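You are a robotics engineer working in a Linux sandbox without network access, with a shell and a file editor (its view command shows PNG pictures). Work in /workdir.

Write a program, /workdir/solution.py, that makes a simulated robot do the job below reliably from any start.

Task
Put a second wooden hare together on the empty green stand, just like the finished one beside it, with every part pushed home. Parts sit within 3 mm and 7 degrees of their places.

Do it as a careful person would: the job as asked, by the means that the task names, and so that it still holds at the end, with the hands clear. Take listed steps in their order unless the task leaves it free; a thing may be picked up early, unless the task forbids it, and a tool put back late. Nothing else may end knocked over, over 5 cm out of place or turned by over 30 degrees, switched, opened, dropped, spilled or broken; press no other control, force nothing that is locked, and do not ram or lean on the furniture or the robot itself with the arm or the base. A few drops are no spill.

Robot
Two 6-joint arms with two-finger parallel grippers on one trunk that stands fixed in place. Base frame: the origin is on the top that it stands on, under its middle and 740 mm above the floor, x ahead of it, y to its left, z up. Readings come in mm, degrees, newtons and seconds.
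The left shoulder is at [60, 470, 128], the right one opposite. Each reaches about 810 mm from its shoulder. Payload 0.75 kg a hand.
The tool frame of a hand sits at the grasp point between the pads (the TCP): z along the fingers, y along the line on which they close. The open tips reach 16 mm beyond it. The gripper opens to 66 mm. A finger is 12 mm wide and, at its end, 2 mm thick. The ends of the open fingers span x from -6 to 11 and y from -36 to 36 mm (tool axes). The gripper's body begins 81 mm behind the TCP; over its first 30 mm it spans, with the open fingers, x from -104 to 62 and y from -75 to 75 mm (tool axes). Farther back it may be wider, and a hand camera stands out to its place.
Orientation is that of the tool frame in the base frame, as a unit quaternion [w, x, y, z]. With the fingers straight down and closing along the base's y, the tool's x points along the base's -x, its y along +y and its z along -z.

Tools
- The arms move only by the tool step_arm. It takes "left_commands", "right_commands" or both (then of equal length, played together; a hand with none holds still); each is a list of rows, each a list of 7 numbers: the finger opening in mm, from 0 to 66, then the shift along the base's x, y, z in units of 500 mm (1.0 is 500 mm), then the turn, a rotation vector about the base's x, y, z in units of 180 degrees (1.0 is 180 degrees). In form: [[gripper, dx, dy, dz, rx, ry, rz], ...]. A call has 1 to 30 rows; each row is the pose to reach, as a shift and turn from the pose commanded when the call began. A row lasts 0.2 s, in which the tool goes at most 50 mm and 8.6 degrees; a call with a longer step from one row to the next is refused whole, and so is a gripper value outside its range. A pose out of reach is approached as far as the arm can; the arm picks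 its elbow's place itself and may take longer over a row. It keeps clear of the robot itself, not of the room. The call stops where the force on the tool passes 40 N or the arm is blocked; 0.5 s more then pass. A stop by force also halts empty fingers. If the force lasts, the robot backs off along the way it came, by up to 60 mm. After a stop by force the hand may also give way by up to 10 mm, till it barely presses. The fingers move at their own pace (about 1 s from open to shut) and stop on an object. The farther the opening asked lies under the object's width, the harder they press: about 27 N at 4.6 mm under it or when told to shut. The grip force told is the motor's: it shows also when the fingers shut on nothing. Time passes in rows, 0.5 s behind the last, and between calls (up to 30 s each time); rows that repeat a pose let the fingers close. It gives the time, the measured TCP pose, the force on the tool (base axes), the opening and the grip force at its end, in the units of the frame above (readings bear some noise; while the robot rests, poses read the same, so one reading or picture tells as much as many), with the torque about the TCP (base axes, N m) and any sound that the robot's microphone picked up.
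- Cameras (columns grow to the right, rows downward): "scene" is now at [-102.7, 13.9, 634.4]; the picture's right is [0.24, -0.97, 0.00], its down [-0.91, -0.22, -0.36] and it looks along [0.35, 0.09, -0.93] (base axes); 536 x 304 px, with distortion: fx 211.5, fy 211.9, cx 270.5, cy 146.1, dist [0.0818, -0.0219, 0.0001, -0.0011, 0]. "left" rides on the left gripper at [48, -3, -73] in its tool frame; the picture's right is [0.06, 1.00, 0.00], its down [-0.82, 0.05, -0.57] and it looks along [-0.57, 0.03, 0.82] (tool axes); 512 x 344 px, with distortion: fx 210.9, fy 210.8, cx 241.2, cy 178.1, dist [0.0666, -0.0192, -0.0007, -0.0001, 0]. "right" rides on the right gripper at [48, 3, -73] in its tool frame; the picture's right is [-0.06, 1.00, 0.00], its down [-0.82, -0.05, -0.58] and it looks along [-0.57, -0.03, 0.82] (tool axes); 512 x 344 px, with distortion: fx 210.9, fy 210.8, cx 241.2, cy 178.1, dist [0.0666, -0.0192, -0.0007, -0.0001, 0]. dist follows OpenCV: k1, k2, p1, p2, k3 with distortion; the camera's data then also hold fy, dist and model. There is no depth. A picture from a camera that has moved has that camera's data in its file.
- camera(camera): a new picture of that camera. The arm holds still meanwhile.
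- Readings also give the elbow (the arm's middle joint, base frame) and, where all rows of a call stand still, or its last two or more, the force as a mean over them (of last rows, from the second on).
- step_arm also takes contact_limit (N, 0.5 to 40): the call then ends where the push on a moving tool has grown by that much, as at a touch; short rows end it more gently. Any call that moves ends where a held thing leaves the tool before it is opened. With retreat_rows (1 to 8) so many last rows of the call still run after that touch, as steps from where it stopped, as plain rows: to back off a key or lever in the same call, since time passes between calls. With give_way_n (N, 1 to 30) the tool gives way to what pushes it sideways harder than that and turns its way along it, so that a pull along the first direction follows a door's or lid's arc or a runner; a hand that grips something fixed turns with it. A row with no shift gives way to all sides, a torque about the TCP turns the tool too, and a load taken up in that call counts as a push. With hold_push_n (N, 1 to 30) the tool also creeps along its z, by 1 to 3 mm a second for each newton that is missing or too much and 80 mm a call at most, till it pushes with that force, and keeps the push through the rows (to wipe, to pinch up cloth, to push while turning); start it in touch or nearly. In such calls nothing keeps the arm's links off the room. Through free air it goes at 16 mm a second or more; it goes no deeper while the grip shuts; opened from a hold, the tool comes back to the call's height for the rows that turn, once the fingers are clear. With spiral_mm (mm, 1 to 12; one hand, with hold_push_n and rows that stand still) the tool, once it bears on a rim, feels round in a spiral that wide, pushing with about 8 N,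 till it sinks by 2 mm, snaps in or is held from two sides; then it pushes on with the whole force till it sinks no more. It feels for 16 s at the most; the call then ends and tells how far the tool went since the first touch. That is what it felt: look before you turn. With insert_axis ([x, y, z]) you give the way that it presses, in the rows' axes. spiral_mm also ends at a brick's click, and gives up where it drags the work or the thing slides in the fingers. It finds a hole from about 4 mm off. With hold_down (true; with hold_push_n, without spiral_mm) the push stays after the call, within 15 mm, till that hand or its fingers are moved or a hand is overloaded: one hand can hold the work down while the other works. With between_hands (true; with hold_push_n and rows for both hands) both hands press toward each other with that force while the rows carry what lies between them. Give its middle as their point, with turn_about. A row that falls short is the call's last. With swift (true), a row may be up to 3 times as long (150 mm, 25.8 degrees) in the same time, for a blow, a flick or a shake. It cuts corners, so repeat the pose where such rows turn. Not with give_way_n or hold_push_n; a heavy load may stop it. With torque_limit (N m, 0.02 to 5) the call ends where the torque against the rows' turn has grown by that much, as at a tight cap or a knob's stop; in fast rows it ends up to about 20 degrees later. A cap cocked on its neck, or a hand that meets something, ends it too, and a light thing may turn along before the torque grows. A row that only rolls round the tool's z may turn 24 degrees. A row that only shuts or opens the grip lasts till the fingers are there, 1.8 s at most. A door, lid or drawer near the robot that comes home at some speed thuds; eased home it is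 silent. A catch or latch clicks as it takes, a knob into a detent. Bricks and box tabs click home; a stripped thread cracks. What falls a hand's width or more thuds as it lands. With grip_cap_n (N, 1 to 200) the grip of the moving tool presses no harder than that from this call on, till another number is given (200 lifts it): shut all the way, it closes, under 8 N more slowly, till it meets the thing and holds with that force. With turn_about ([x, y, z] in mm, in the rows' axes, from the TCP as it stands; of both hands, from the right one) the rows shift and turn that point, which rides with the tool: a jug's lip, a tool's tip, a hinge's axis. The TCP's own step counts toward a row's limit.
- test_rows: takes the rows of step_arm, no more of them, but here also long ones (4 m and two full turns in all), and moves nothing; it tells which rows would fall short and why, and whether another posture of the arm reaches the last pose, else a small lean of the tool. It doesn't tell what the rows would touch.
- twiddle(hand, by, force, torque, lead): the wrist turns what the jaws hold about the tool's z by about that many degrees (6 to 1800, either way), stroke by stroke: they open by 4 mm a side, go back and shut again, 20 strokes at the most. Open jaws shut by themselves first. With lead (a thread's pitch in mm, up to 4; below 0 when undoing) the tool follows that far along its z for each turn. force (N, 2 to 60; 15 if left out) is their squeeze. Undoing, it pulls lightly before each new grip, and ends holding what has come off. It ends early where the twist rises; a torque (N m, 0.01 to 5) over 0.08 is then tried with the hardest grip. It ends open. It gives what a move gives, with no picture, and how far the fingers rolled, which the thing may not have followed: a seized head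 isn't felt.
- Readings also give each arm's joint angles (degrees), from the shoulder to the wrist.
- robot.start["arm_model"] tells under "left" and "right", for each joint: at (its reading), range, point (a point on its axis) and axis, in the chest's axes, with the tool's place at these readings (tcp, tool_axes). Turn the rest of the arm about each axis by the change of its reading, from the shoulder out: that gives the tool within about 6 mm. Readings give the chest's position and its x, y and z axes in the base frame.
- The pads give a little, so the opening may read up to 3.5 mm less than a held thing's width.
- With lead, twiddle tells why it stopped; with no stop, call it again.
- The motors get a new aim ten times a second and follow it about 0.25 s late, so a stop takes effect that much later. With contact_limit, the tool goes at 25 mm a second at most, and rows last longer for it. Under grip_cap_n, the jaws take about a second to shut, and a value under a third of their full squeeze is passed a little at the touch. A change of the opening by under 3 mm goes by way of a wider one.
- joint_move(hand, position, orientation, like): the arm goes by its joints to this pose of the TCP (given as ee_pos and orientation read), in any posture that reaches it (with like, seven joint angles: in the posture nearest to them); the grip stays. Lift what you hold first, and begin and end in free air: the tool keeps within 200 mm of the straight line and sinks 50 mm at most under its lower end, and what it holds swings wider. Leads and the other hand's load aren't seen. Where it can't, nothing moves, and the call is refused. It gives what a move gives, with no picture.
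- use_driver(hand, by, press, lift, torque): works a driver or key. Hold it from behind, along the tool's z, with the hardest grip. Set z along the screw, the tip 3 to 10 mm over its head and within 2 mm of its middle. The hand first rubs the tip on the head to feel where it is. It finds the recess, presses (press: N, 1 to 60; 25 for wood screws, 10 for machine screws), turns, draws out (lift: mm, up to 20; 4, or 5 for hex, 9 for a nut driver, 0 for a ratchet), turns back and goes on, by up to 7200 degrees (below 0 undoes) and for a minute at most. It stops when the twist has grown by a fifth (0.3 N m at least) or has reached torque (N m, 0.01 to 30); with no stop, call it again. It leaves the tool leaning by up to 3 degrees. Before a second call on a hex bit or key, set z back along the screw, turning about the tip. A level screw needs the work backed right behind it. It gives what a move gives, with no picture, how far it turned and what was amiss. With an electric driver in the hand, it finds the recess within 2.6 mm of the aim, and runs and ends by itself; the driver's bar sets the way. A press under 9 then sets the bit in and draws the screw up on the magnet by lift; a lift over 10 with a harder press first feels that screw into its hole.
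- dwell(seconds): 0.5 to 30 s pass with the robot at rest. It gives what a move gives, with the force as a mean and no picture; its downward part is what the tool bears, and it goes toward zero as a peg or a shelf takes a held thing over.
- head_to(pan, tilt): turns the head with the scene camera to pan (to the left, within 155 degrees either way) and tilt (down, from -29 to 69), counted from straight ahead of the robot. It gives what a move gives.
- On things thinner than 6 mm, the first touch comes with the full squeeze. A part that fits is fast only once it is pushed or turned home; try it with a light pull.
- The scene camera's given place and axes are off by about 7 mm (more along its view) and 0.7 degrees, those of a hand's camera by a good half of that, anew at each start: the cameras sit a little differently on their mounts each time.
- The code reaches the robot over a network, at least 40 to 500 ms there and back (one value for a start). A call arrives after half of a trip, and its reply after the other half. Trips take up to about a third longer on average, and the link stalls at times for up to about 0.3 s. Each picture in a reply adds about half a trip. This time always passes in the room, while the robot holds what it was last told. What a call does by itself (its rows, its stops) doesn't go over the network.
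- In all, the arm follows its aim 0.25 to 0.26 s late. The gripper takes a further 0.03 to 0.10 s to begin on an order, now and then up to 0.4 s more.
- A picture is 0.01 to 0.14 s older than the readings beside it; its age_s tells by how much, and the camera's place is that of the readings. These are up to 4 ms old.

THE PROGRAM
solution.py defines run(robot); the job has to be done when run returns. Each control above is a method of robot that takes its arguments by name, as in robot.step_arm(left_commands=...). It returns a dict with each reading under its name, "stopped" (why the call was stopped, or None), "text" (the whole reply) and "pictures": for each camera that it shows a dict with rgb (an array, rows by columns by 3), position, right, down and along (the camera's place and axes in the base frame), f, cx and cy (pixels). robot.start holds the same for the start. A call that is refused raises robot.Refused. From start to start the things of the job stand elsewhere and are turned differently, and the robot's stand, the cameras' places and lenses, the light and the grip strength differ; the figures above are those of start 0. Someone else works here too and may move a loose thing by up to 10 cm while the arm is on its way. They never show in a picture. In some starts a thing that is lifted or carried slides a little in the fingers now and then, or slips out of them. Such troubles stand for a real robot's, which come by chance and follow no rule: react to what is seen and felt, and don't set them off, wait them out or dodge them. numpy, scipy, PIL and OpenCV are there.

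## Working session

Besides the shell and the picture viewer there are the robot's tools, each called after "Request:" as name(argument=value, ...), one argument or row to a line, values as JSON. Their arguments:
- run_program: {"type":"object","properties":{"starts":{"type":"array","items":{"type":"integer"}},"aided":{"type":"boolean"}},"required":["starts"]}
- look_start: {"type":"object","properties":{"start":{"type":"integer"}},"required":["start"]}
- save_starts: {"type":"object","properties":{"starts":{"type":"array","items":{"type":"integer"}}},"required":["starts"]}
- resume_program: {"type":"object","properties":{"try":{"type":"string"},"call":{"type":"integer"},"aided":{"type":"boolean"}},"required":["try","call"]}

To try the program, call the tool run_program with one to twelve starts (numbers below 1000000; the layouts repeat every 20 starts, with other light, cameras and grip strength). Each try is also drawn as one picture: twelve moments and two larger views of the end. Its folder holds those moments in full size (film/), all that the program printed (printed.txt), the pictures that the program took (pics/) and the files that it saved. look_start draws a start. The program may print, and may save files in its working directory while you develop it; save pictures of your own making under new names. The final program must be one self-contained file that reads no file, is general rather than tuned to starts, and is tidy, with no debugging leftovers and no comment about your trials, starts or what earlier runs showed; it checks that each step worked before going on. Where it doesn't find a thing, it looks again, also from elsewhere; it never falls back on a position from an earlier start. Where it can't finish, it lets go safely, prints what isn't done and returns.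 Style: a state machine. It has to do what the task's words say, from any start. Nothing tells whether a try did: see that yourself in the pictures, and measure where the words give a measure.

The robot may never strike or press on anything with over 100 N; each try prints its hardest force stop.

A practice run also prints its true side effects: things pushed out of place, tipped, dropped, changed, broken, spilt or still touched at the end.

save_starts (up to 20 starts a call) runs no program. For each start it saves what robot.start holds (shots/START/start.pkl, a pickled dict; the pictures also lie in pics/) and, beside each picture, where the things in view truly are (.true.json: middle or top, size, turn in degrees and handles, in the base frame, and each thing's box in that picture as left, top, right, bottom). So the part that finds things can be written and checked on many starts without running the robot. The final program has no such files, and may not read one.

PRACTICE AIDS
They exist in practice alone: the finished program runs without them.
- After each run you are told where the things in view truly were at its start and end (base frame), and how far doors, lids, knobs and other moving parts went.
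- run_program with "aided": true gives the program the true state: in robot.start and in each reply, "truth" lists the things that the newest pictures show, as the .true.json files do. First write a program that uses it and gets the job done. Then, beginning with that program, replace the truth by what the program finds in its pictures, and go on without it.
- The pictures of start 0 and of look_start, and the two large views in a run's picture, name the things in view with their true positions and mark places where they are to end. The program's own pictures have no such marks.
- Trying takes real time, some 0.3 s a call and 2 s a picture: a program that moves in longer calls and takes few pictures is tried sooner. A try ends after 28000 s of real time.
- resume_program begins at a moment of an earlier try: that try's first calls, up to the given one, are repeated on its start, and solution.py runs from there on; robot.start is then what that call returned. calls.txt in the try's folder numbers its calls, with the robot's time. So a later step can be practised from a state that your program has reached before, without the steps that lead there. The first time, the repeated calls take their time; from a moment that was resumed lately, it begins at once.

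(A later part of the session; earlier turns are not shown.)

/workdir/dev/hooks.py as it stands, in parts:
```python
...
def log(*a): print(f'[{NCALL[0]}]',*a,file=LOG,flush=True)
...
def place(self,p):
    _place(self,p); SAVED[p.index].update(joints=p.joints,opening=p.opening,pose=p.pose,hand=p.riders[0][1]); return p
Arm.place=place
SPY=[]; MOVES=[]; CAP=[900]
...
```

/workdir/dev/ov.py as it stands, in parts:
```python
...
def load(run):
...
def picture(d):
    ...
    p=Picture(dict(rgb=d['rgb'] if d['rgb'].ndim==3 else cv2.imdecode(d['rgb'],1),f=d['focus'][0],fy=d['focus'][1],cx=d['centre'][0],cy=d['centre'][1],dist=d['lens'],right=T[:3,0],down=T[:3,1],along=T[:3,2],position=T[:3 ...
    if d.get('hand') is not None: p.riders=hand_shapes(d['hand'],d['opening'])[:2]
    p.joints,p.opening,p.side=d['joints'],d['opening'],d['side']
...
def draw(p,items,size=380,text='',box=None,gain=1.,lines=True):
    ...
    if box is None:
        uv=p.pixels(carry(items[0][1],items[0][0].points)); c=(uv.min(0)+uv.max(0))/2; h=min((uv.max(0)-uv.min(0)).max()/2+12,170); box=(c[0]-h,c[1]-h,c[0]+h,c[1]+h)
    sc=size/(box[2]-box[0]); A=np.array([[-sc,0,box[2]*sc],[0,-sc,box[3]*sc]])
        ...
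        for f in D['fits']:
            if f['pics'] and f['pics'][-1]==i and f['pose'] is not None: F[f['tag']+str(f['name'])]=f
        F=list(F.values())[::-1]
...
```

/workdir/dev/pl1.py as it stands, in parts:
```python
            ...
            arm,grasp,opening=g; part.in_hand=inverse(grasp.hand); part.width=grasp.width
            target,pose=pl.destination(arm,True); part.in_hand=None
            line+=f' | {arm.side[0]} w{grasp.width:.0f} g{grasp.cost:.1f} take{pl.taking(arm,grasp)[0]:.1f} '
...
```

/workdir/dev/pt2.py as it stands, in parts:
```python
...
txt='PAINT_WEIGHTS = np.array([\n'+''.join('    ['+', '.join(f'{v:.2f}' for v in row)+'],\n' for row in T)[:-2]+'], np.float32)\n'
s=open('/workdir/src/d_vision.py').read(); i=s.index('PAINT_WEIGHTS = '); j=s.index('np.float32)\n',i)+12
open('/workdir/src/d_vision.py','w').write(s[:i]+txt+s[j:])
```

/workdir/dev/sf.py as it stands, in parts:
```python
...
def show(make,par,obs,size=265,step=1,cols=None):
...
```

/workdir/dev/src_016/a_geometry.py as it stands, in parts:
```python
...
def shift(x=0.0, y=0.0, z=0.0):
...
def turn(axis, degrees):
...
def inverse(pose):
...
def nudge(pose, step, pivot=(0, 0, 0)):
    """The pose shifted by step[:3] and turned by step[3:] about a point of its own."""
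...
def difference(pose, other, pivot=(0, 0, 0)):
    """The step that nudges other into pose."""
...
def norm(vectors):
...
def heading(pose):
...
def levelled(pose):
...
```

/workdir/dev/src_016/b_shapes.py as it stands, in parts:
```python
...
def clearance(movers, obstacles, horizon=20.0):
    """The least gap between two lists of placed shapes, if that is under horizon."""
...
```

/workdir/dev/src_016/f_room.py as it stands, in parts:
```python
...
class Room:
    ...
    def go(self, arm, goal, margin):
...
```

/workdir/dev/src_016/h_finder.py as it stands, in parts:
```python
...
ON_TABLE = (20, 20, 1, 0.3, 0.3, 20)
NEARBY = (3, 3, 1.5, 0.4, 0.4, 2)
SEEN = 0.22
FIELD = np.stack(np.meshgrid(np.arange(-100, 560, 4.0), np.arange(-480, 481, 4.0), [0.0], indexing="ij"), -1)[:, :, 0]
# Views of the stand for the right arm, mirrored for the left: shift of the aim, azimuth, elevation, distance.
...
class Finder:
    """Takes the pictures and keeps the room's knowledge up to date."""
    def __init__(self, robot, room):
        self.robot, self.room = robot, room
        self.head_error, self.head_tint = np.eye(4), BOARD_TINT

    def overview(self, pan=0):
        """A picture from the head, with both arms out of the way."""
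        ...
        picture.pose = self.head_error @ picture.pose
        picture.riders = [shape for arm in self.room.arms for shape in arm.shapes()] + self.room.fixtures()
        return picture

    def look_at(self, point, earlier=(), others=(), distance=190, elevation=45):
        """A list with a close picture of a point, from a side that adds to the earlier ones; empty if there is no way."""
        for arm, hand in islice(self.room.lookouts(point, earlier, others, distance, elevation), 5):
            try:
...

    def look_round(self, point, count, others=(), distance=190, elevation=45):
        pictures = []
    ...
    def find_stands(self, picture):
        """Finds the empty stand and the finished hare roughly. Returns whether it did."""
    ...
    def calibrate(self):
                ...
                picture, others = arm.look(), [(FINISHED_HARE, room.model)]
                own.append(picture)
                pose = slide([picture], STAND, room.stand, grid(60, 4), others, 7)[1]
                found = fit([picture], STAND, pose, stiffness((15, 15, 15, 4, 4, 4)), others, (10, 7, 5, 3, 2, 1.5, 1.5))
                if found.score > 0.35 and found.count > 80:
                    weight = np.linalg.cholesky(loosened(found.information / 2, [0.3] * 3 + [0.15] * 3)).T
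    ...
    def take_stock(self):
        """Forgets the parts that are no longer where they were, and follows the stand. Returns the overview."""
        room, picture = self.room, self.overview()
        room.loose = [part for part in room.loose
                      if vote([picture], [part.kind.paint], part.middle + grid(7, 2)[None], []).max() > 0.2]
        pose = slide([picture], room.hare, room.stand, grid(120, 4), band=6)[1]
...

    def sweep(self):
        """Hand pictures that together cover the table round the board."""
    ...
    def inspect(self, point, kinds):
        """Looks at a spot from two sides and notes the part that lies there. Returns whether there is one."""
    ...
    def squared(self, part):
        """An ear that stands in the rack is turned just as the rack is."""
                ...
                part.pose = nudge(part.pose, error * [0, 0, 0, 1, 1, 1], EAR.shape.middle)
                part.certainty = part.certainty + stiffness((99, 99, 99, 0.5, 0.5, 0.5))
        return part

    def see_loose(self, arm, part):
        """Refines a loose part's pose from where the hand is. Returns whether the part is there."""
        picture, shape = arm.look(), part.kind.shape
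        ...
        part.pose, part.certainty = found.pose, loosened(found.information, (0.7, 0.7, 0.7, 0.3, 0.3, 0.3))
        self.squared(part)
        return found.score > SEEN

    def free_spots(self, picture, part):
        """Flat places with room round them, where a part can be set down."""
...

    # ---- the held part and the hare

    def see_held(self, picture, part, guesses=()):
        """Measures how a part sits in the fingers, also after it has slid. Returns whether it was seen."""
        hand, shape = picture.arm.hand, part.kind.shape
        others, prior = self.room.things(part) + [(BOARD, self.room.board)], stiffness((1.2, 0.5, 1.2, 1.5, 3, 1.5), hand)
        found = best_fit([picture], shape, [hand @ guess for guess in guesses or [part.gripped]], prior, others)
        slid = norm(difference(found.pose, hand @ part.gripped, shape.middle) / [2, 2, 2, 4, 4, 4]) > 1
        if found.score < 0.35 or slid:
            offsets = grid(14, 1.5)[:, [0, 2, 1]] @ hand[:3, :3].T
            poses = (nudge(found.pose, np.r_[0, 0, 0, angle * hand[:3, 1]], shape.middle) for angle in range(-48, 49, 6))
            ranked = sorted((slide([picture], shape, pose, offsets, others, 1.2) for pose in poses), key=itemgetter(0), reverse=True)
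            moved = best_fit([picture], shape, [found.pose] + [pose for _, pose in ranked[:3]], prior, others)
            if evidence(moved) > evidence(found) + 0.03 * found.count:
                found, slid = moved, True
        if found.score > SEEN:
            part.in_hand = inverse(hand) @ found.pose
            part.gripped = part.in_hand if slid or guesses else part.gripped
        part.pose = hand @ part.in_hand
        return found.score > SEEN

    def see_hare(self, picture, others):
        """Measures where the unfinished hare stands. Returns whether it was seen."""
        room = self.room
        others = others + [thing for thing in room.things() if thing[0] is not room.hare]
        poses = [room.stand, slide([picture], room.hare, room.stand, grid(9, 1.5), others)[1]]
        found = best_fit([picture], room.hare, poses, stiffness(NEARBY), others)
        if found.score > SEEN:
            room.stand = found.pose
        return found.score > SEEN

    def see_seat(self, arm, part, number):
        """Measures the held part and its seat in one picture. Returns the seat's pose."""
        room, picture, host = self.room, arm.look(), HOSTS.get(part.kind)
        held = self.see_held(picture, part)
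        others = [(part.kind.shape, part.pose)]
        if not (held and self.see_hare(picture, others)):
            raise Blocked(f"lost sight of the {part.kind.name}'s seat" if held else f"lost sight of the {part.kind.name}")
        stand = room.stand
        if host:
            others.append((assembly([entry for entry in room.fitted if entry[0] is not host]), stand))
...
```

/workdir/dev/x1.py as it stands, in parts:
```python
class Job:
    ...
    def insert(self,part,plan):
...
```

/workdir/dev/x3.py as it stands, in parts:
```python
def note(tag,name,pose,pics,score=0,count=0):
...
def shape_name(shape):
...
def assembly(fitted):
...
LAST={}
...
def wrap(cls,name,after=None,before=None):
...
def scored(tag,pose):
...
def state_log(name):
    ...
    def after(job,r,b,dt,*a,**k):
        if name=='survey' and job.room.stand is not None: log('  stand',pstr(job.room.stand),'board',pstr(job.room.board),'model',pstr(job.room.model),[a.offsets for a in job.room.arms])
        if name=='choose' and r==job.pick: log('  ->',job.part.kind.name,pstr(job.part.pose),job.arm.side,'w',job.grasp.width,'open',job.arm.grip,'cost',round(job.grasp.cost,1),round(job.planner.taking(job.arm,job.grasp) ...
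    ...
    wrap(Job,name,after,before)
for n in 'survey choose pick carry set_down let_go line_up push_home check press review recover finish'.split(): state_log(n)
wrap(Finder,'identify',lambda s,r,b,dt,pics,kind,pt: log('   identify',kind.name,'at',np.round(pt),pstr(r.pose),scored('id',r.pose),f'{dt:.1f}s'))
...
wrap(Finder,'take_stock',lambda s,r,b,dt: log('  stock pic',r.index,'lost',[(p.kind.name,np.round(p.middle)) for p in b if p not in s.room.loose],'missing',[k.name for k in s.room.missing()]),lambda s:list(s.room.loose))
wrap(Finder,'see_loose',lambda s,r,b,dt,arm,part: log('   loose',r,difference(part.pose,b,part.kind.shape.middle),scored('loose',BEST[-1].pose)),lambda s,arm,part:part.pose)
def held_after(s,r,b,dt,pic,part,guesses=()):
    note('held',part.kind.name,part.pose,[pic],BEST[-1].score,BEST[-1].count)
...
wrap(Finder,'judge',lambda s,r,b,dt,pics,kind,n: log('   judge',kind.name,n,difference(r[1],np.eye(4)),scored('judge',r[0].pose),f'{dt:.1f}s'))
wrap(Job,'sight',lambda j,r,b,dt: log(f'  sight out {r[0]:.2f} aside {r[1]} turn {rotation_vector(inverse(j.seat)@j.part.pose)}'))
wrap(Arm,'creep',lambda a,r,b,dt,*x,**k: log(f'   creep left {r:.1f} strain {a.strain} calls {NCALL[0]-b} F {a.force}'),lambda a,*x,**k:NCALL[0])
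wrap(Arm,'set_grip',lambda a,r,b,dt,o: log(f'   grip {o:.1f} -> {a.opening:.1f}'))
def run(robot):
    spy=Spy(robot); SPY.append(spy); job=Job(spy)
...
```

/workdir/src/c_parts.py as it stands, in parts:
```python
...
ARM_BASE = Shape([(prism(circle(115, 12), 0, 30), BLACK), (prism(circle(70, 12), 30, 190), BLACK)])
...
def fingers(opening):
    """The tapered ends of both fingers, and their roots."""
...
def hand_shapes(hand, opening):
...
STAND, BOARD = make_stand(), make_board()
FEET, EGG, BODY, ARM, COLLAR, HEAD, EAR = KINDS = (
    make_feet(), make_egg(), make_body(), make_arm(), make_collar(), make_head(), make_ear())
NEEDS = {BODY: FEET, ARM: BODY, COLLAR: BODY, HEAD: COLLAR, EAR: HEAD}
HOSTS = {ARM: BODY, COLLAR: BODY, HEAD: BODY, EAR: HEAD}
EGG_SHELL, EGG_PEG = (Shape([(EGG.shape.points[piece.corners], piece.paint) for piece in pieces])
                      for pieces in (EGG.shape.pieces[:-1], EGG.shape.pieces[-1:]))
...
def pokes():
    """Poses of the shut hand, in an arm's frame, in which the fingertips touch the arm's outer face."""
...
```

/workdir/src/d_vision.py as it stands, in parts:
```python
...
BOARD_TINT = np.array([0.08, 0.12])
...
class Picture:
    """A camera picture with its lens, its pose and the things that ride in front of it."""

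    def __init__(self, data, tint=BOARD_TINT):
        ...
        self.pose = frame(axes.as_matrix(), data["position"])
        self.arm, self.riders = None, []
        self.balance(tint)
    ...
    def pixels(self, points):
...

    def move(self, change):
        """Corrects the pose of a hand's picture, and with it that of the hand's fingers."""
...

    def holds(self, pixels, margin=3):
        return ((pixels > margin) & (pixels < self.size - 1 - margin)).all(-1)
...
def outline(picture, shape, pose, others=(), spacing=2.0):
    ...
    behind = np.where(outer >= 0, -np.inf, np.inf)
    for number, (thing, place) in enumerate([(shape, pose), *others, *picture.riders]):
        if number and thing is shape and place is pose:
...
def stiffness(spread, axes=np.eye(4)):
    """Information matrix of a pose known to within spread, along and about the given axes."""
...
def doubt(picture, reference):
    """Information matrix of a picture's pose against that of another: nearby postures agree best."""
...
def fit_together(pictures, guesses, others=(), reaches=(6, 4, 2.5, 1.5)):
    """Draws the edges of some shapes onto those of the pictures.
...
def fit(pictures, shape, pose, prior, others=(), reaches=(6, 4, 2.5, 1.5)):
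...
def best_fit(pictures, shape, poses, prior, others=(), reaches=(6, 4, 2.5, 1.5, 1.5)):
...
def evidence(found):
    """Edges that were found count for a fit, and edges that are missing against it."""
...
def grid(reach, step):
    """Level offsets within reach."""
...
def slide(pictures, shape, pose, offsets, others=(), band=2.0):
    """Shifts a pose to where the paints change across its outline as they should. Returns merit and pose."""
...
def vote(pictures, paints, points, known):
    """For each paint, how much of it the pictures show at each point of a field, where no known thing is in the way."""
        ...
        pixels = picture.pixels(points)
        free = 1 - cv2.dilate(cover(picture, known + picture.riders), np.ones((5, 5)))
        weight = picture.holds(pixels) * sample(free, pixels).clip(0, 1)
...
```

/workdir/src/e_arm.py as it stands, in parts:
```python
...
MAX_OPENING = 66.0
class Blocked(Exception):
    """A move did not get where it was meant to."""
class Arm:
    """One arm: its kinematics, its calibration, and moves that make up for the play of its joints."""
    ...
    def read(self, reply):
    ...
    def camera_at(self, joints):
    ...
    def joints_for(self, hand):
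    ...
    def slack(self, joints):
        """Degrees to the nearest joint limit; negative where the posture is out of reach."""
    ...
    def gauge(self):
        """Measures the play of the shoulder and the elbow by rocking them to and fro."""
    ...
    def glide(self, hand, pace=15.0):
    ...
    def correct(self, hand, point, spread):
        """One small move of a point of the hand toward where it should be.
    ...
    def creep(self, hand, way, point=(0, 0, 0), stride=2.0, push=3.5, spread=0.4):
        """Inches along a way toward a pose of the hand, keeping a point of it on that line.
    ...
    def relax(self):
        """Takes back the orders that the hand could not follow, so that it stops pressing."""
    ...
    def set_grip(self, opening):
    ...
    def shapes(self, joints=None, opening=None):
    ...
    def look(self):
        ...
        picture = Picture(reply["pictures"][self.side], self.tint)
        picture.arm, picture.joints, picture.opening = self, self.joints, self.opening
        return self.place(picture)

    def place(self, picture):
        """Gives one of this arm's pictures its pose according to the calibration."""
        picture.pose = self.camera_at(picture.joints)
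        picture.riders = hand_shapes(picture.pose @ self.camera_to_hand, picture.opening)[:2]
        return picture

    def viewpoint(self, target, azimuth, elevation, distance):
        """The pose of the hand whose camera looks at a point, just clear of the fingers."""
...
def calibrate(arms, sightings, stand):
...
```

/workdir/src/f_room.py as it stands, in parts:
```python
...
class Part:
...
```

```bash
cd /workdir; python - <<'E'
def sub(f,a,b,n=1):
    s=open(f).read(); assert s.count(a)>=1,(f,a); open(f,'w').write(s.replace(a,b) if n==0 else s.replace(a,b,n))
def between(f,a,b,new):
    s=open(f).read(); i=s.index(a); j=s.index(b,i) if b else len(s); open(f,'w').write(s[:i]+new+s[j:])
f='src/d_vision.py'
between(f,'    def move(self, change):','    def holds(','''    def blockers(self):
        """The parts of the robot that may hide something."""
        return [(shape, self.pose @ pose) for shape, pose in self.riders] + self.bystanders

''')
sub(f,'"""A camera picture with its lens, its pose and the things that ride in front of it."""','"""A camera picture with its lens and pose, the shapes that ride with the camera, and those that stood by."""')
sub(f,'self.arm, self.riders = None, []','self.arm, self.riders, self.bystanders = None, [], []')
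sub(f,'*others, *picture.riders]','*others, *picture.blockers()]')
sub(f,'known + picture.riders','known + picture.blockers()')
f='src/e_arm.py'
between(f,'''        picture.arm, picture.joints, picture.opening = self''','    def viewpoint','''        picture.arm, picture.joints, picture.opening = self, self.joints, self.opening
        return self.place(picture)

    def place(self, picture):
        """Gives one of this arm's pictures its pose according to the calibration."""
        picture.pose = self.camera_at(picture.joints)
        picture.riders = hand_shapes(self.camera_to_hand, picture.opening)[:2]
        return picture

''')
f='src/h_finder.py'
sub(f,'''NEARBY = (3, 3, 1.5, 0.4, 0.4, 2)
SEEN = 0.22
''','''NEARBY = (4, 4, 3, 0.6, 0.6, 2.5)
IN_FINGERS = (1.2, 0.6, 1.2, 1.5, 3, 1.5)
# Scores of a fit: for a thing that is known to be there, for one that may not be, and for one that leaves no doubt.
FAINT, SEEN, PLAIN = 0.14, 0.22, 0.4
PART_PAINTS = sorted({kind.paint for kind in KINDS})
''')
sub(f,'''        self.head_error, self.head_tint = np.eye(4), BOARD_TINT
''','''        self.head_error, self.head_tint = np.eye(4), BOARD_TINT
        self.clutter = 0
''')
sub(f,'picture.riders = [shape for arm','picture.bystanders = [shape for arm')
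between(f,'        for arm, hand in islice(self.room.lookouts','    def look_round','''        room, eyes = self.room, [picture.pose[:3, 3] for picture in earlier]
        for arm, joints in islice(room.lookouts(room.arms, point, eyes, others, distance, elevation), 5):
            try:
                arm.grip = MAX_OPENING
                room.park(room.other(arm))
                room.go(arm, joints, 20)
                return [arm.look()]
            except Blocked:
                continue
        return []

''')
sub(f,'''                own.append(picture)
''','''                own.append(picture)
                if len(own) == 1:
                    arm.gauge()
''')
sub(f,'''        room, picture = self.room, self.overview()
        room.loose''','''        room, picture = self.room, self.overview()
        room.stand = levelled(room.stand)
        room.loose''')
between(f,'''        return picture

    def spots''','    def sweep','''        if not room.missing():
            self.clutter = maximum_filter(self.blobs([picture]), (1, 5, 5)).clip(0)
        return picture

    def blobs(self, pictures):
        """For each paint of the parts, how much it stands out at each point of the field."""
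        room = self.room
        ground, known = FIELD + room.support(FIELD)[..., None] * Z, room.things() + [(BOARD, room.board)]
        votes = np.max([vote(pictures, PART_PAINTS, ground + height * Z, known) for height in (6, 20)], 0)
        return gaussian_filter(votes, (0, 1.3, 1.3)) - gaussian_filter(votes, (0, 12, 12))

    def spots(self, pictures, clutter):
        """Places that show the paint of a missing part, the likeliest first: strength, point and kinds."""
        room, spots, blobs = self.room, [], self.blobs(pictures) - clutter
        for layer, row, column in np.argwhere((blobs == maximum_filter(blobs, (1, 9, 9))) & (blobs > 0.1)):
            point, kinds = FIELD[row, column], [kind for kind in room.missing() if kind.paint == PART_PAINTS[layer]]
            if kinds and all(norm((point - arm.shoulder)[:2]) > ARM_BASE.high[0] + 15 for arm in room.arms):
                spots.append((blobs[layer, row, column], point + (room.support(point) + 12) * Z, kinds))
        for slot in RACK_SLOTS if EAR in room.missing() else ():
            point = carry(room.board @ slot, EAR.shape.middle)
            if all(norm(part.middle - point) > 10 for part in room.loose):
                spots.append((0.12 + 2 * vote(pictures, [EAR.paint], point + grid(3, 1.5)[None], []).max(), point, [EAR]))
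        return sorted(spots, key=itemgetter(0), reverse=True)

    def search(self, pictures, patience, clutter=0):
        """Inspects the likeliest spots till all parts are known, or till too many spots have held none."""
        room, tried = self.room, []
        while room.missing() and patience:
            spots = [(strength, point, kinds) for strength, point, kinds in self.spots(pictures, clutter)
                     if not any(paint == kinds[0].paint and norm(point - earlier) < 20 for paint, earlier in tried)]
            if not spots:
                break
            room.unknown = [point for strength, point, _ in spots if strength > 0.3]
            _, point, kinds = spots[0]
            tried.append((kinds[0].paint, point))
            patience -= not self.inspect(point, kinds)
        room.unknown = []

''')
sub(f,'''                part.certainty = part.certainty + stiffness((99, 99, 99, 0.5, 0.5, 0.5))
''','''                part.certainty = part.certainty + stiffness((99, 99, 99, 0.5, 0.5, 0.5))
                part.engaged = True
''')
sub(f,'''Refines a loose part's pose from where the hand is. Returns whether the part is there."""''','''Refines a loose part's pose from where the hand is. Returns the score of the fit."""''')
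sub(f,'''        self.squared(part)
        return found.score > SEEN
''','''        self.squared(part)
        return found.score
''')
between(f,'    # ---- the held part and the hare',None,'''    # ---- the held part and the hare

    def post_watcher(self, arm, point, hands, earlier):
        """Brings the other camera to see a point from a new side, clear of this arm at these poses. Returns its arm."""
        room = self.room
        busy = [shape for hand in hands for shape in arm.shapes(arm.joints_for(hand), arm.opening + 16)]
        others = room.things() + room.fixtures() + arm.shapes(arm.joints_for(hands[0]))[:4]
        eyes = [arm.camera_at(arm.joints)[:3, 3], *earlier]
        for watcher, joints in islice(room.lookouts([room.other(arm)], point, eyes, others, 165, 27, busy), 4):
            try:
                watcher.grip = MAX_OPENING
                room.go(watcher, joints, 25)
                return watcher
            except Blocked:
                continue
        return None

    def watch(self, arm, watcher):
        """Pictures from the hand that watches, if there is one, and from the hand at work."""
        pictures = [hand.look() for hand in (watcher, arm) if hand]
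        if watcher:
            pictures[0].bystanders = arm.shapes()[:4]
        return self.agree(pictures, arm.shapes()[4:])

    def find_hare(self, picture, others):
        """The pose in which a picture shows the unfinished hare, or None."""
        room = self.room
        others = [*others, *(thing for thing in room.things() if thing[0] is not room.hare)]
        found = fit([picture], room.hare, room.stand, stiffness(NEARBY), others)
        if found.score < PLAIN:
            planes = grid(16, 1.6), grid(12, 1.5) @ picture.pose[:3, :3].T
            poses = [slide([picture], room.hare, room.stand, offsets, others)[1] for offsets in planes]
            found = best_fit([picture], room.hare, [found.pose, *poses], stiffness(NEARBY), others)
        return found.pose if found.score > FAINT and found.count > 40 else None

    def agree(self, pictures, others=()):
        """Takes the hare's pose from the last picture, and corrects the poses of the other pictures by it."""
        room, kept = self.room, pictures[-1:]
        for picture in pictures[::-1]:
            pose = self.find_hare(picture, others)
            if pose is not None and picture is pictures[-1]:
                room.stand = pose
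            elif pose is not None:
                picture.pose = room.stand @ inverse(pose) @ picture.pose
                kept.insert(0, picture)
        return kept

    def view_hare(self, point, count, distance, without=None):
        """Pictures of a point of the hare from several sides."""
        room = self.room
        others = [(assembly([entry for entry in room.fitted if entry != without]), room.stand)] if without else []
        return self.agree(self.look_round(point, count, others + room.things()[1:] + room.fixtures(), distance, 30))

    def see_held(self, pictures, part):
        """Measures how a part sits in the fingers of the hand that took the last picture, also after it has slid."""
        hand, shape = pictures[-1].arm.hand, part.kind.shape
        others, prior = self.room.things() + [(BOARD, self.room.board)], stiffness(IN_FINGERS, hand)
        expected = hand @ part.in_hand

        def merit(option):
            change = difference(option.pose, expected, shape.middle)
            return evidence(option) - 8 - norm(change[:3]) / 2 - norm(change[3:]) / 5 if option.score > 0.3 else -np.inf

        found = fit(pictures, shape, expected, prior, others)
        if found.score < PLAIN:
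            offsets = grid(14, 1.5)[:, [0, 2, 1]] @ hand[:3, :3].T
            poses = (nudge(expected, np.r_[0, 0, 0, angle * hand[:3, 1]], shape.middle) for angle in range(-48, 49, 6))
            ranked = sorted((slide(pictures, shape, pose, offsets, others, 1.2) for pose in poses), key=itemgetter(0), reverse=True)
            moved = max((fit(pictures, shape, pose, prior, others) for _, pose in ranked[:3]), key=merit)
            found = moved if merit(moved) > evidence(found) else found
        part.pose = found.pose if found.score > FAINT else expected
        if part.kind is EGG:
            self.see_peg(pictures, part, others)
        part.in_hand = inverse(hand) @ part.pose

    def see_peg(self, pictures, egg, others):
        """Finds how the egg's square peg is turned, which its round shell does not show."""
        poses = [egg.pose @ turn(Z, angle) for angle in sorted(range(-40, 41, 10), key=abs)]
        found = best_fit(pictures, EGG_PEG, poses, stiffness((0.3, 0.3, 0.3, 0.3, 0.3, 15), egg.pose),
                         others + [(EGG_SHELL, egg.pose)], (3, 2, 2, 1.5, 1.5))
        egg.pose = egg.pose @ turn(Z, heading(inverse(egg.pose) @ found.pose))

    def see_seat(self, arm, watcher, number):
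        """Measures the held part and its seat together. Returns the seat's pose."""
        room, part, pictures = self.room, arm.load, self.watch(arm, watcher)
        self.see_held(pictures, part)
        host, others = HOSTS.get(part.kind), room.things()[1:]
        if host:
            others.append((assembly([entry for entry in room.fitted if entry[0] is not host]), room.stand))
        shape, place = (host.shape, host.seats[0]) if host else (room.hare, np.eye(4))
        guesses = [(shape, room.stand @ place, stiffness((1, 1, 1, 0.5, 0.5, 3 if host else 0.5))),
                   (part.kind.shape, part.pose, stiffness(IN_FINGERS, arm.hand))]
        base, held = fit_together(pictures, guesses, others, (3, 2, 1.5))
        if min(base.score, held.score) < FAINT:
            raise Blocked(f"lost sight of the {part.kind.name} or its seat")
        part.pose, part.in_hand = held.pose, inverse(arm.hand) @ held.pose
        return base.pose @ inverse(place) @ part.kind.seats[number]

    def judge(self, pictures, kind, number):
        """Measures one part of the hare against the rest. Returns its fit, and how far it stands out of its seat."""
        room, seat = self.room, kind.seats[number]
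        rest = assembly([entry for entry in room.fitted if entry != (kind, number)])
        prior = stiffness(np.r_[0.8 + 3 * np.abs(kind.way), 3, 3, 4], room.stand @ seat)
        results = []
        for out in range(0, int(kind.travel) + 5, 4):
            guesses = [(rest, room.stand, stiffness(NEARBY)), (kind.shape, room.stand @ seat @ shift(*-out * kind.way), prior)]
            stand, found = fit_together(pictures, guesses, room.things()[1:])
            results.append((found, -(inverse(stand.pose @ seat) @ found.pose)[:3, 3] @ kind.way))
            if found.score > PLAIN:
                break
        return max(results, key=lambda result: evidence(result[0]))
''')
E
cat > src/i_job.py <<'E'
# ---------------------------------------------------------------- the job

TRIES = 8
HOME = 1.4
# How to hold a part on each attempt to enter its seat: aside in two directions, and twisted.
PROBES = (0, 0, 0), (0, 0, 0), (0, 0, 4), (0, 0, -4), (1.3, 0, 0), (-1.3, 0, 0), (0, 1.3, 0), (0, -1.3, 0)


class Job:
    """The state machine. Each state is a method that returns the next state, or None at the end."""

    def __init__(self, robot):
        self.robot, self.room = robot, Room([Arm(robot, "left"), Arm(robot, "right")])
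        self.finder = Finder(robot, self.room)
        self.tries, self.setbacks, self.standing_out = Counter(), [], {}
        self.arm = self.watcher = self.part = self.grasp = self.planner = None
        self.origin = self.target = self.seat = self.offset = self.probes = None
        self.calibrated, self.watch_posts = False, []

    def run(self):
        state = self.survey
        while state:
            try:
                state = state()
            except (Blocked, self.robot.Refused) as trouble:
                print("Setback:", trouble)
                state = self.recover

    def may_try(self, what, limit):
        self.tries[what] += 1
        return self.tries[what] <= limit

    # ---- finding out and choosing

    def survey(self):
        """Finds the stand, calibrates the arms on it and finds the parts."""
        if not self.may_try("survey", 3):
            return self.finish
        if not any(self.finder.find_stands(self.finder.overview(pan)) for pan in (0, 25, -25)):
            return self.survey
        pictures = self.finder.calibrate()
        if pictures is None:
            return self.survey
        self.calibrated = True
        self.finder.search(pictures, 2)
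        return self.choose

    def choose(self):
        """Decides which part is next and how to take it up."""
        room, finder = self.room, self.finder
        due = [kind for kind in KINDS if room.free_seats(kind) and self.tries[kind] < TRIES * len(kind.seats)
               and not (kind in NEEDS and room.free_seats(NEEDS[kind]))]
        if not due:
            return self.review
        kind = due[0]
        self.tries[kind] += 1
        overview = finder.take_stock()
        finder.search([overview], 2, finder.clutter)
        if not any(part.kind is kind for part in room.loose):
            finder.search([finder.overview()] + finder.sweep(), 5)
        parts = [part for part in room.loose if part.kind is kind]
        for part in sorted(parts, key=lambda part: part.pose[2, 2]):
            self.planner = Planner(room, part, finder.free_spots(overview, part), self.setbacks)
            grip = self.planner.first_grip()
            if grip:
                self.part, (self.arm, self.grasp, self.arm.grip) = part, grip
                return self.pick
        self.tries[kind] += 2
        if parts:
            return self.choose
        room.set_fitted(room.fitted + [(kind, room.free_seats(kind)[0])])
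        return self.examine

    # ---- handling a part

    def pick(self):
        """Takes the part up, and measures how it sits in the fingers."""
        arm, part, grasp, finder = self.arm, self.part, self.grasp, self.finder
        self.setbacks.append((arm, part.pose @ grasp.hand))
        self.room.travel(arm, part.pose @ grasp.hand @ shift(z=-APPROACH))
        for back in (16, 0):
            if finder.see_loose(arm, part) < FAINT:
                self.room.loose.remove(part)
                self.withdraw(0 if back else APPROACH - 16)
                return self.choose
            hand = part.pose @ grasp.hand
            if back:
                arm.glide(hand @ shift(z=-back))
        if arm.creep(hand, hand[:3, 2], stride=4, push=4, spread=0.5) > 2.5:
            raise Blocked(f"the fingers did not get round the {part.kind.name}")
        arm.relax()
        opening = arm.opening
        arm.set_grip(0)
        if not max(3, grasp.width - 5) < arm.opening < grasp.width + 4:
            arm.set_grip(opening)
            self.room.loose.remove(part)
            raise Blocked(f"the grip missed the {part.kind.name}")
        in_hand = inverse(arm.hand) @ part.pose
        arm.load, part.width, part.in_hand = part, arm.opening, shift(y=-(in_hand @ grasp.hand)[1, 3]) @ in_hand
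        self.origin, self.watch_posts, self.tries["carry"] = part.pose, [], 0
        if part.engaged:
            self.draw_out()
        else:
            arm.glide(shift(z=22) @ arm.hand, 8)
        part.engaged = False
        finder.see_held([arm.look()], part)
        self.setbacks.pop()
        return self.carry

    def draw_out(self):
        """Pulls the held part gently out of a slot or off its seat."""
        arm, kind = self.arm, self.part.kind
        way = -(arm.hand @ self.part.in_hand)[:3, :3] @ kind.way
        if arm.creep(shift(*(kind.travel + 6) * way) @ arm.hand, way, stride=4, push=9) > 5:
            raise Blocked(f"the {kind.name} did not come free")

    def carry(self):
        """Decides where the held part goes."""
        self.target, self.seat = self.planner.destination(self.arm, self.grasp, self.may_try("carry", 3))
        if self.target:
            return self.approach
        if self.seat is None or self.tries["carry"] > 5:
            self.seat = self.origin
        return self.set_down if self.tries["carry"] < 8 else self.let_go

    def set_down(self):
        """Puts the part on a free spot, to be taken up anew."""
        arm, part = self.arm, self.part
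        self.room.travel(arm, shift(z=25) @ self.seat @ inverse(part.in_hand))
        self.finder.see_held([arm.look()], part)
        arm.glide(shift(z=9) @ self.seat @ inverse(part.in_hand))
        arm.creep(shift(z=-12) @ self.seat @ inverse(part.in_hand), -Z, push=2.5, spread=0.8)
        return self.let_go

    def let_go(self):
        """Leaves the part where it is, as a loose one."""
        part = self.part
        self.release()
        part.certainty = stiffness((3, 3, 2, 5, 5, 5))
        if self.finder.see_loose(self.arm, part) < SEEN:
            self.room.loose.remove(part)
        return self.choose

    def release(self):
        """Opens the fingers as far as there is room, and draws them back."""
        arm, part = self.arm, self.part
        arm.relax()
        part.pose, part.in_hand, arm.load = arm.hand @ part.in_hand, None, None
        things = self.room.things(part)
        openings = [min(arm.opening + spare, MAX_OPENING) for spare in (16, 11, 7)]
        arm.set_grip(next((wide for wide in openings if clearance(hand_shapes(arm.hand, wide), things, 1) >= 1), openings[-1]))
        self.withdraw(APPROACH)

    def withdraw(self, distance):
        """Draws the hand back along its fingers, or as far as the arm can."""
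        arm = self.arm
        for back in np.arange(distance, 0, -8):
            if arm.slack(arm.joints_for(arm.hand @ shift(z=-back))) > 0:
                return arm.glide(arm.hand @ shift(z=-back), 12)

    # ---- putting a part in

    def sight(self):
        """Looks at the held part and its seat. Returns how far it is out of the seat, and its offset to the side."""
        kind, (number, spin) = self.part.kind, self.target
        self.seat = self.finder.see_seat(self.arm, self.watcher, number) @ spin
        miss = carry(inverse(self.seat) @ self.part.pose, kind.joint) - kind.joint
        return -miss @ kind.way, miss - (miss @ kind.way) * kind.way

    def aim(self, out):
        """The pose of the hand that holds the part so far out of its seat."""
        return self.seat @ shift(*-out * self.part.kind.way) @ self.offset @ inverse(self.part.in_hand)

    def advance(self, out, **options):
        kind = self.part.kind
        self.arm.creep(self.aim(out), self.seat[:3, :3] @ kind.way, carry(self.part.in_hand, kind.joint), **options)

    def approach(self):
        """Brings the part before its seat, and the other hand's camera to its side."""
        arm, kind = self.arm, self.part.kind
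        self.seat, self.offset, self.probes = self.planner.seated(*self.target), np.eye(4), iter(PROBES)
        self.setbacks.append((arm, self.aim(0)))
        self.room.travel(arm, self.aim(kind.travel + HOVER))
        hands = [self.aim(kind.travel + 5), self.aim(0), self.aim(0) @ shift(z=-APPROACH), arm.hand]
        point = carry(self.seat, kind.joint - (kind.travel + 5) * kind.way)
        self.watcher = self.finder.post_watcher(arm, point, hands, self.watch_posts)
        if self.watcher:
            self.watch_posts.append(self.watcher.camera_at(self.watcher.joints)[:3, 3])
        self.sight()
        if norm(difference(self.aim(0), arm.hand)[3:]) > 15:
            self.setbacks.pop()
            self.watch_posts = []
            return self.carry
        return self.line_up

    def line_up(self):
        """Holds the part just short of its seat, squarely before it."""
        arm, kind, probe = self.arm, self.part.kind, next(self.probes, None)
        if probe is None:
            raise Blocked(f"the {kind.name} would not enter its seat")
        self.offset = shift(*np.dot(probe[:2], [X, np.cross(kind.way, X)])) @ turn(kind.way, probe[2])
        for _ in range(3):
            arm.glide(self.aim(kind.travel + 8), 8)
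            self.sight()
            miss = difference(self.aim(kind.travel + 8), arm.hand, carry(self.part.in_hand, kind.joint))
            if norm(miss[:3]) < 5 and norm(miss[3:]) < 5:
                return self.enter
        raise Blocked(f"the {kind.name} could not be lined up")

    def enter(self):
        """Feels the part into its seat by a few millimetres."""
        arm, kind = self.arm, self.part.kind
        way, joint = self.seat[:3, :3] @ kind.way, carry(self.part.in_hand, kind.joint)
        self.advance(kind.travel + 2.5)
        for _ in range(4):
            miss = difference(self.aim(0), arm.hand, joint)
            if norm(np.cross(miss[:3], way)) < 0.45 and norm(miss[3:]) < 1.5:
                break
            arm.correct(self.aim(kind.travel + 1.5), joint, np.r_[0.25 + np.abs(way), 0.7, 0.7, 0.7])
        self.advance(kind.travel - 4, push=3)
        out, self.offset[:3, 3] = self.sight()
        if out < kind.travel - 2.3 and norm(self.offset[:3, 3]) < 3:
            return self.push_home
        arm.relax()
        arm.glide(shift(*-14 * way) @ arm.hand, 8)
        return self.line_up

    def push_home(self):
        """Slides the part to the end of its seat and lets go of it."""
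        beyond, enough = (3, 0.8) if self.part.kind.way[2] else (1, 1.8)
        for push in (4, 8, 12):
            self.advance(-beyond, stride=3, push=push, spread=0.7)
            out, self.offset[:3, 3] = self.sight()
            if out < enough:
                break
        self.release()
        self.setbacks.pop()
        self.room.loose.remove(self.part)
        self.room.set_fitted(self.room.fitted + [(self.part.kind, self.target[0])])
        return self.check

    # ---- checking

    def check(self):
        """Looks at the part that was last put in, from where the hands are."""
        kind, number = self.room.fitted[-1]
        found, out = self.finder.judge(self.finder.watch(self.arm, self.watcher), kind, number)
        home = found.score > 0.3 and found.count > 30 and out < (3.5 if kind is ARM else HOME)
        return self.choose if home else self.examine

    def examine(self):
        """Looks at the part that was last put in, from two new sides."""
        room, (kind, number) = self.room, self.room.fitted[-1]
        point = carry(room.stand @ kind.seats[number], kind.shape.middle)
        self.assess(self.finder.view_hare(point, 2, 170, (kind, number)), kind, number)
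        return self.press

    def assess(self, pictures, kind, number):
        """Notes what is to be done about a part of the hare: nothing, pressing it in, or putting it in anew."""
        room = self.room
        if not pictures:
            return
        found, out = self.finder.judge(pictures, kind, number)
        self.standing_out.pop((kind, number), None)
        if found.count < 25 or found.score > SEEN and out < HOME:
            return
        if found.score > SEEN and kind is ARM:
            self.standing_out[kind, number] = out
        elif kind not in [NEEDS.get(other) for other, _ in room.fitted]:
            room.set_fitted([entry for entry in room.fitted if entry != (kind, number)])
            if found.score > SEEN:
                room.loose.append(Part(kind, found.pose, stiffness((2, 2, 2, 2, 2, 2)), engaged=True))

    def press(self):
        """Pushes an arm of the hare that stands out home with the shut fingertips."""
        room = self.room
        entry = next((entry for entry in self.standing_out if self.may_try(entry, 5)), None)
        if entry is None:
            return self.choose
        kind, number = entry
        planner, seat = Planner(room, Part(kind, None, None), [], self.setbacks), room.stand @ kind.seats[number]
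        choice = cheapest(product(room.arms, pokes()), lambda arm, poke: planner.awkwardness(arm, seat @ poke.hand),
                          lambda arm, poke: planner.fitting(arm, poke, seat))[1]
        if choice is None:
            return self.press
        arm, poke = self.arm, _ = choice

        def aim(out):
            return room.stand @ kind.seats[number] @ shift(*-out * kind.way) @ poke.hand

        self.setbacks.append((arm, aim(0)))
        arm.set_grip(30)
        room.travel(arm, aim(kind.travel + HOVER))
        self.finder.agree([arm.look()])
        arm.set_grip(0)
        arm.glide(aim(self.standing_out[entry] + 6), 8)
        arm.creep(aim(-0.7 - 0.7 * self.tries[entry]), seat[:3, :3] @ kind.way, spread=0.8)
        arm.relax()
        arm.glide(aim(kind.travel + HOVER))
        self.setbacks.pop()
        del self.standing_out[entry]
        return self.press

    def review(self):
        """Looks at the whole hare from all round."""
        room = self.room
        if not self.may_try("review", 7):
            return self.finish
        pictures = self.finder.view_hare(carry(room.stand, [-10, 0, 85]), 4, 220)
        before = len(room.fitted)
        for kind, number in room.fitted[::-1]:
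            self.assess(pictures, kind, number)
        to_press = any(self.tries[entry] < 5 for entry in self.standing_out)
        return self.press if to_press or len(room.fitted) < before else self.finish

    # ---- trouble and the end

    def recover(self):
        """Gets clear after a move that failed."""
        room, arm = self.room, self.arm
        if not self.may_try("recover", 30):
            return self.finish
        if not self.calibrated:
            return self.survey
        if arm is None:
            return self.choose
        arm.relax()
        if arm.load and arm.opening < 0.6 * arm.load.width:
            room.loose.remove(arm.load)
            arm.load = None
        if arm.load is None:
            self.withdraw(APPROACH if arm.hand[2, 3] < 200 else 0)
            return self.choose
        if self.may_try(("back off", self.part.kind, self.tries[self.part.kind], self.tries["carry"]), 2):
            if self.part.engaged or clearance(arm.shapes()[4:], [(room.hare, room.stand)]) < 5:
                self.draw_out()
            elif arm.hand[2, 3] < 60:
                arm.glide(shift(z=25) @ arm.hand, 8)
        return self.carry

    def finish(self):
        """Takes the hands away and tells what is not done."""
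        room = self.room
        for arm in room.arms:
            try:
                if arm.load:
                    self.release()
                room.park(arm)
            except Blocked as trouble:
                print(f"The {arm.side} arm could not park:", trouble)
        undone = [f"{kind.name} not fitted" for kind in KINDS for _ in room.free_seats(kind)]
        undone += [f"{kind.name} stands {out:.1f} mm out" for (kind, _), out in self.standing_out.items()]
        print("Not done: " + ", ".join(undone) if undone else "The hare is complete.")


def run(robot):
    Job(robot).run()
E
cd dev; python - <<'E'
def sub(f,a,b,n=1):
    s=open(f).read(); assert s.count(a)>=1,(f,a); open(f,'w').write(s.replace(a,b,n))
def between(f,a,b,new):
    s=open(f).read(); i=s.index(a); j=s.index(b,i) if b else len(s); open(f,'w').write(s[:i]+new+s[j:])
sub('hooks.py','hand=p.riders[0][1]','hand=p.pose@self.camera_to_hand')
sub('ov.py',"p.riders=hand_shapes(d['hand'],d['opening'])[:2]","p.riders=hand_shapes(inverse(T)@d['hand'],d['opening'])[:2]\n    if d.get('holder') is not None: p.bystanders=hand_shapes(*d['holder'])")
sub('ov.py',"uv=p.pixels(carry(items[0][1],items[0][0].points)); c=(uv.min(0)+uv.max(0))/2; h=min((uv.max(0)-uv.min(0)).max()/2+12,170)","k=min(items,key=lambda i:i[0].radius); uv=p.pixels(carry(k[1],k[0].points)); c=(uv.min(0)+uv.max(0))/2; h=min((uv.max(0)-uv.min(0)).max()/2+25,170)")
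sub('ov.py',"if f['pics'] and f['pics'][-1]==i and f['pose'] is not None","if f['pics'] and i in f['pics'] and f['pose'] is not None")
f='x3.py'
sub(f,"'survey choose pick carry set_down let_go line_up push_home check press review recover finish'","'survey choose pick carry set_down let_go approach line_up enter push_home check examine press review recover finish'")
sub(f,"[a.offsets for a in job.room.arms])","[a.offsets for a in job.room.arms],'loose',[a.looseness[1:3] for a in job.room.arms])")
sub(f,"log('   loose',r,","log(f'   loose {r>FAINT}',")
between(f,'def held_after',"wrap(Job,'sight'",'''def held_after(s,r,b,dt,pics,part):
    note('held',part.kind.name,part.pose,pics)
    fs=[e[0] for e in list(LAST.values())[-40:] if e[1] is part.kind.shape and e[2] is pics]
    log('   held',difference(part.in_hand,b,part.kind.shape.middle),' '.join(f'{f.score:.2f}/{f.count}' for f in fs),f'pic{[p.index for p in pics]} w{pics[-1].opening:.1f} {dt:.1f}s')
wrap(Finder,'see_held',held_after,lambda s,pics,part:part.in_hand)
wrap(Finder,'see_peg',lambda s,r,b,dt,pics,egg,o: log(f'   peg {heading(inverse(b)@egg.pose):.1f} {BEST[-1].score:.2f}/{BEST[-1].count} now {(heading(egg.pose)+45)%90-45:.1f} true',[(t['yaw']+45)%90-45 for t in SPY[0].truth or [] if t['name']=='peg egg']),lambda s,pics,egg,o:egg.pose)
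wrap(Finder,'find_hare',lambda s,r,b,dt,pic,o: log('   hare',*((difference(r,b),scored('hare',r)) if r is not None else (False,pic.index)),f'{dt:.1f}s'),lambda s,pic,o:s.room.stand)
def agree_after(s,r,b,dt,pics,others=()):
    for p in r:
        d=SAVED[p.index]; d.update(pose=p.pose,hand=p.pose@p.arm.camera_to_hand)
        if p.bystanders: d['holder']=(p.bystanders[0][1],s.room.other(p.arm).opening)
        for f in FITS[-8:]:
            if f['tag']=='hare' and f['pics']==[p.index]: f['pose']=s.room.stand
wrap(Finder,'agree',agree_after)
def seat_after(s,r,b,dt,arm,w,n):
    (base,bs,pics),(held,hs,_)=list(LAST.values())[-2:]
    note('base',shape_name(bs),base.pose,pics,base.score,base.count); note('held',shape_name(hs),held.pose,pics,held.score,held.count)
    log(f'   joint base {base.score:.2f}/{base.count}',difference(r,s.room.stand@arm.load.kind.seats[n]),f'held {held.score:.2f}/{held.count} {dt:.1f}s')
wrap(Finder,'see_seat',seat_after)
wrap(Finder,'post_watcher',lambda s,r,b,dt,arm,pt,*a: log('   watcher',r and (np.round(r.camera_at(r.joints)[:3,3]-pt),'own',np.round(arm.camera_at(arm.joints)[:3,3]-pt)),f'{dt:.1f}s'))
wrap(Finder,'judge',lambda s,r,b,dt,pics,kind,n: log('   judge',kind.name,n,f'out {r[1]:.2f}',scored('judge',r[0].pose),f'{dt:.1f}s'))
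''')
s=open(f).read()
s=s.replace("def run(robot):","""_print=print
def print(*a,**k):
    if k.get('file') is None: log('PRINT',*a)
    _print(*[str(x)[:150] for x in a] if k.get('file') is None else a,**k)
def run(robot):""")
open(f,'w').write(s)
sub('lg.sh','==|->|','==|->|PRINT|')
sub('pl1.py','pl.destination(arm,True)','pl.destination(arm,grasp,True)')
E
python build.py hooks.py x3.py; export OMP_NUM_THREADS=1; python pl1.py 7 9 14 15 | cut -c1-150
```

```text
== layout 7 [240.  20.]
feet   [383. -24.   4.] t0 | r w42 g0.0 take0.0 seat0.0 1s
egg    [ 82. -16.  22.] t0 | l w26 g0.0 take0.0 seat0.0 2s
body   [  73. -244.   42.] t0 | r w44 g0.0 take0.0 seat0.0 0s
arm    [ 170. -179.   26.] t0 | l w17 g0.0 take0.0 seat0.0 0s
arm    [ 213. -114.   26.] t0 | r w17 g0.3 take0.3 seat2.0 1s
collar [ 262. -306.   10.] t0 | r w30 g0.0 take0.0 seat0.0 0s
head   [ 290. -146.   23.] t0 | r w46 g0.0 take0.0 seat0.0 0s
ear    [200. 128.  39.] t0 | l w6 g0.0 take0.0 seat0.0 0s
ear    [200. 180.  39.] t0 | l w6 g0.2 take0.0 seat0.0 0s
== layout 9 [240.  20.]
feet   [ 212. -126.   10.] t0 | r w42 g0.0 take0.0 seat0.0 0s
egg    [100. 116.  22.] t0 | l w26 g0.0 take0.0 seat0.0 2s
body   [390.  -5.  42.] t0 | l w44 g0.0 take0.0 seat0.0 0s
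arm    [ 313. -267.   26.] t0 | r w17 g0.0 take0.0 seat0.0 0s
arm    [260. 114.  26.] t0 | l w17 g0.0 take0.0 seat0.0 0s
collar [331.  58.  10.] t0 | l w30 g0.0 take0.1 seat0.0 0s
head   [ 139. -205.   25.] t20 | r w46 g0.0 take0.0 seat0.0 0s
ear    [200. 128.  39.] t0 | l w6 g0.0 take0.0 seat0.0 0s
ear    [200. 180.  39.] t0 | l w6 g0.2 take0.0 seat0.0 1s
== layout 14 [190. -30.]
feet   [ 228. -166.   10.] t0 | r w42 g0.0 take0.0 seat0.0 0s
egg    [211.  92.  28.] t0 | l w26 g0.0 take0.0 seat0.0 1s
body   [ 154. -331.   48.] t0 | r w44 g0.2 take0.0 seat0.0 0s
arm    [  61. -157.   20.] t0 | r w17 g0.0 take1.0 seat0.3 1s
arm    [ 333. -137.   20.] t0 | r w17 g1.2 take0.0 seat0.6 1s
collar [ 245. -265.   10.] t0 | r w30 g0.0 take0.0 seat0.0 0s
head   [ 175. -240.   23.] t0 | r w46 g0.0 take0.0 seat0.0 0s
ear    [150.  78.  39.] t0 | l w6 g0.0 take0.0 seat0.0 1s
ear    [150. 130.  39.] t0 | r w6 g0.2 take0.0 seat0.0 1s
== layout 15 [240.  70.]
feet   [382. 285.   4.] t0 | l w42 g0.0 take0.0 seat0.0 0s
egg    [ 83. 128.  22.] t0 | l w26 g0.0 take0.0 seat0.0 1s
body   [ 301. -221.   48.] t0 | r w44 g0.0 take0.0 seat0.1 0s
arm    [ 329. -155.   26.] t0 | r w17 g0.0 take0.0 seat0.0 0s
arm    [164. 312.  26.] t0 | l w9 g5.8 take0.0 -> [110.  90.  20.] t0 7s | l w17 g0.0 take0.0 seat0.0 0s
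collar [ 191. -253.   10.] t0 | r w30 g0.9 take0.0 seat0.9 1s
head   [268. -62.  23.] t0 | l w46 g0.0 take0.0 seat0.0 0s
ear    [200. 178.  39.] t0 | l w6 g0.0 take0.0 seat0.0 0s
ear    [200. 230.  39.] t0 | l w6 g0.2 take0.0 seat0.0 1s
```

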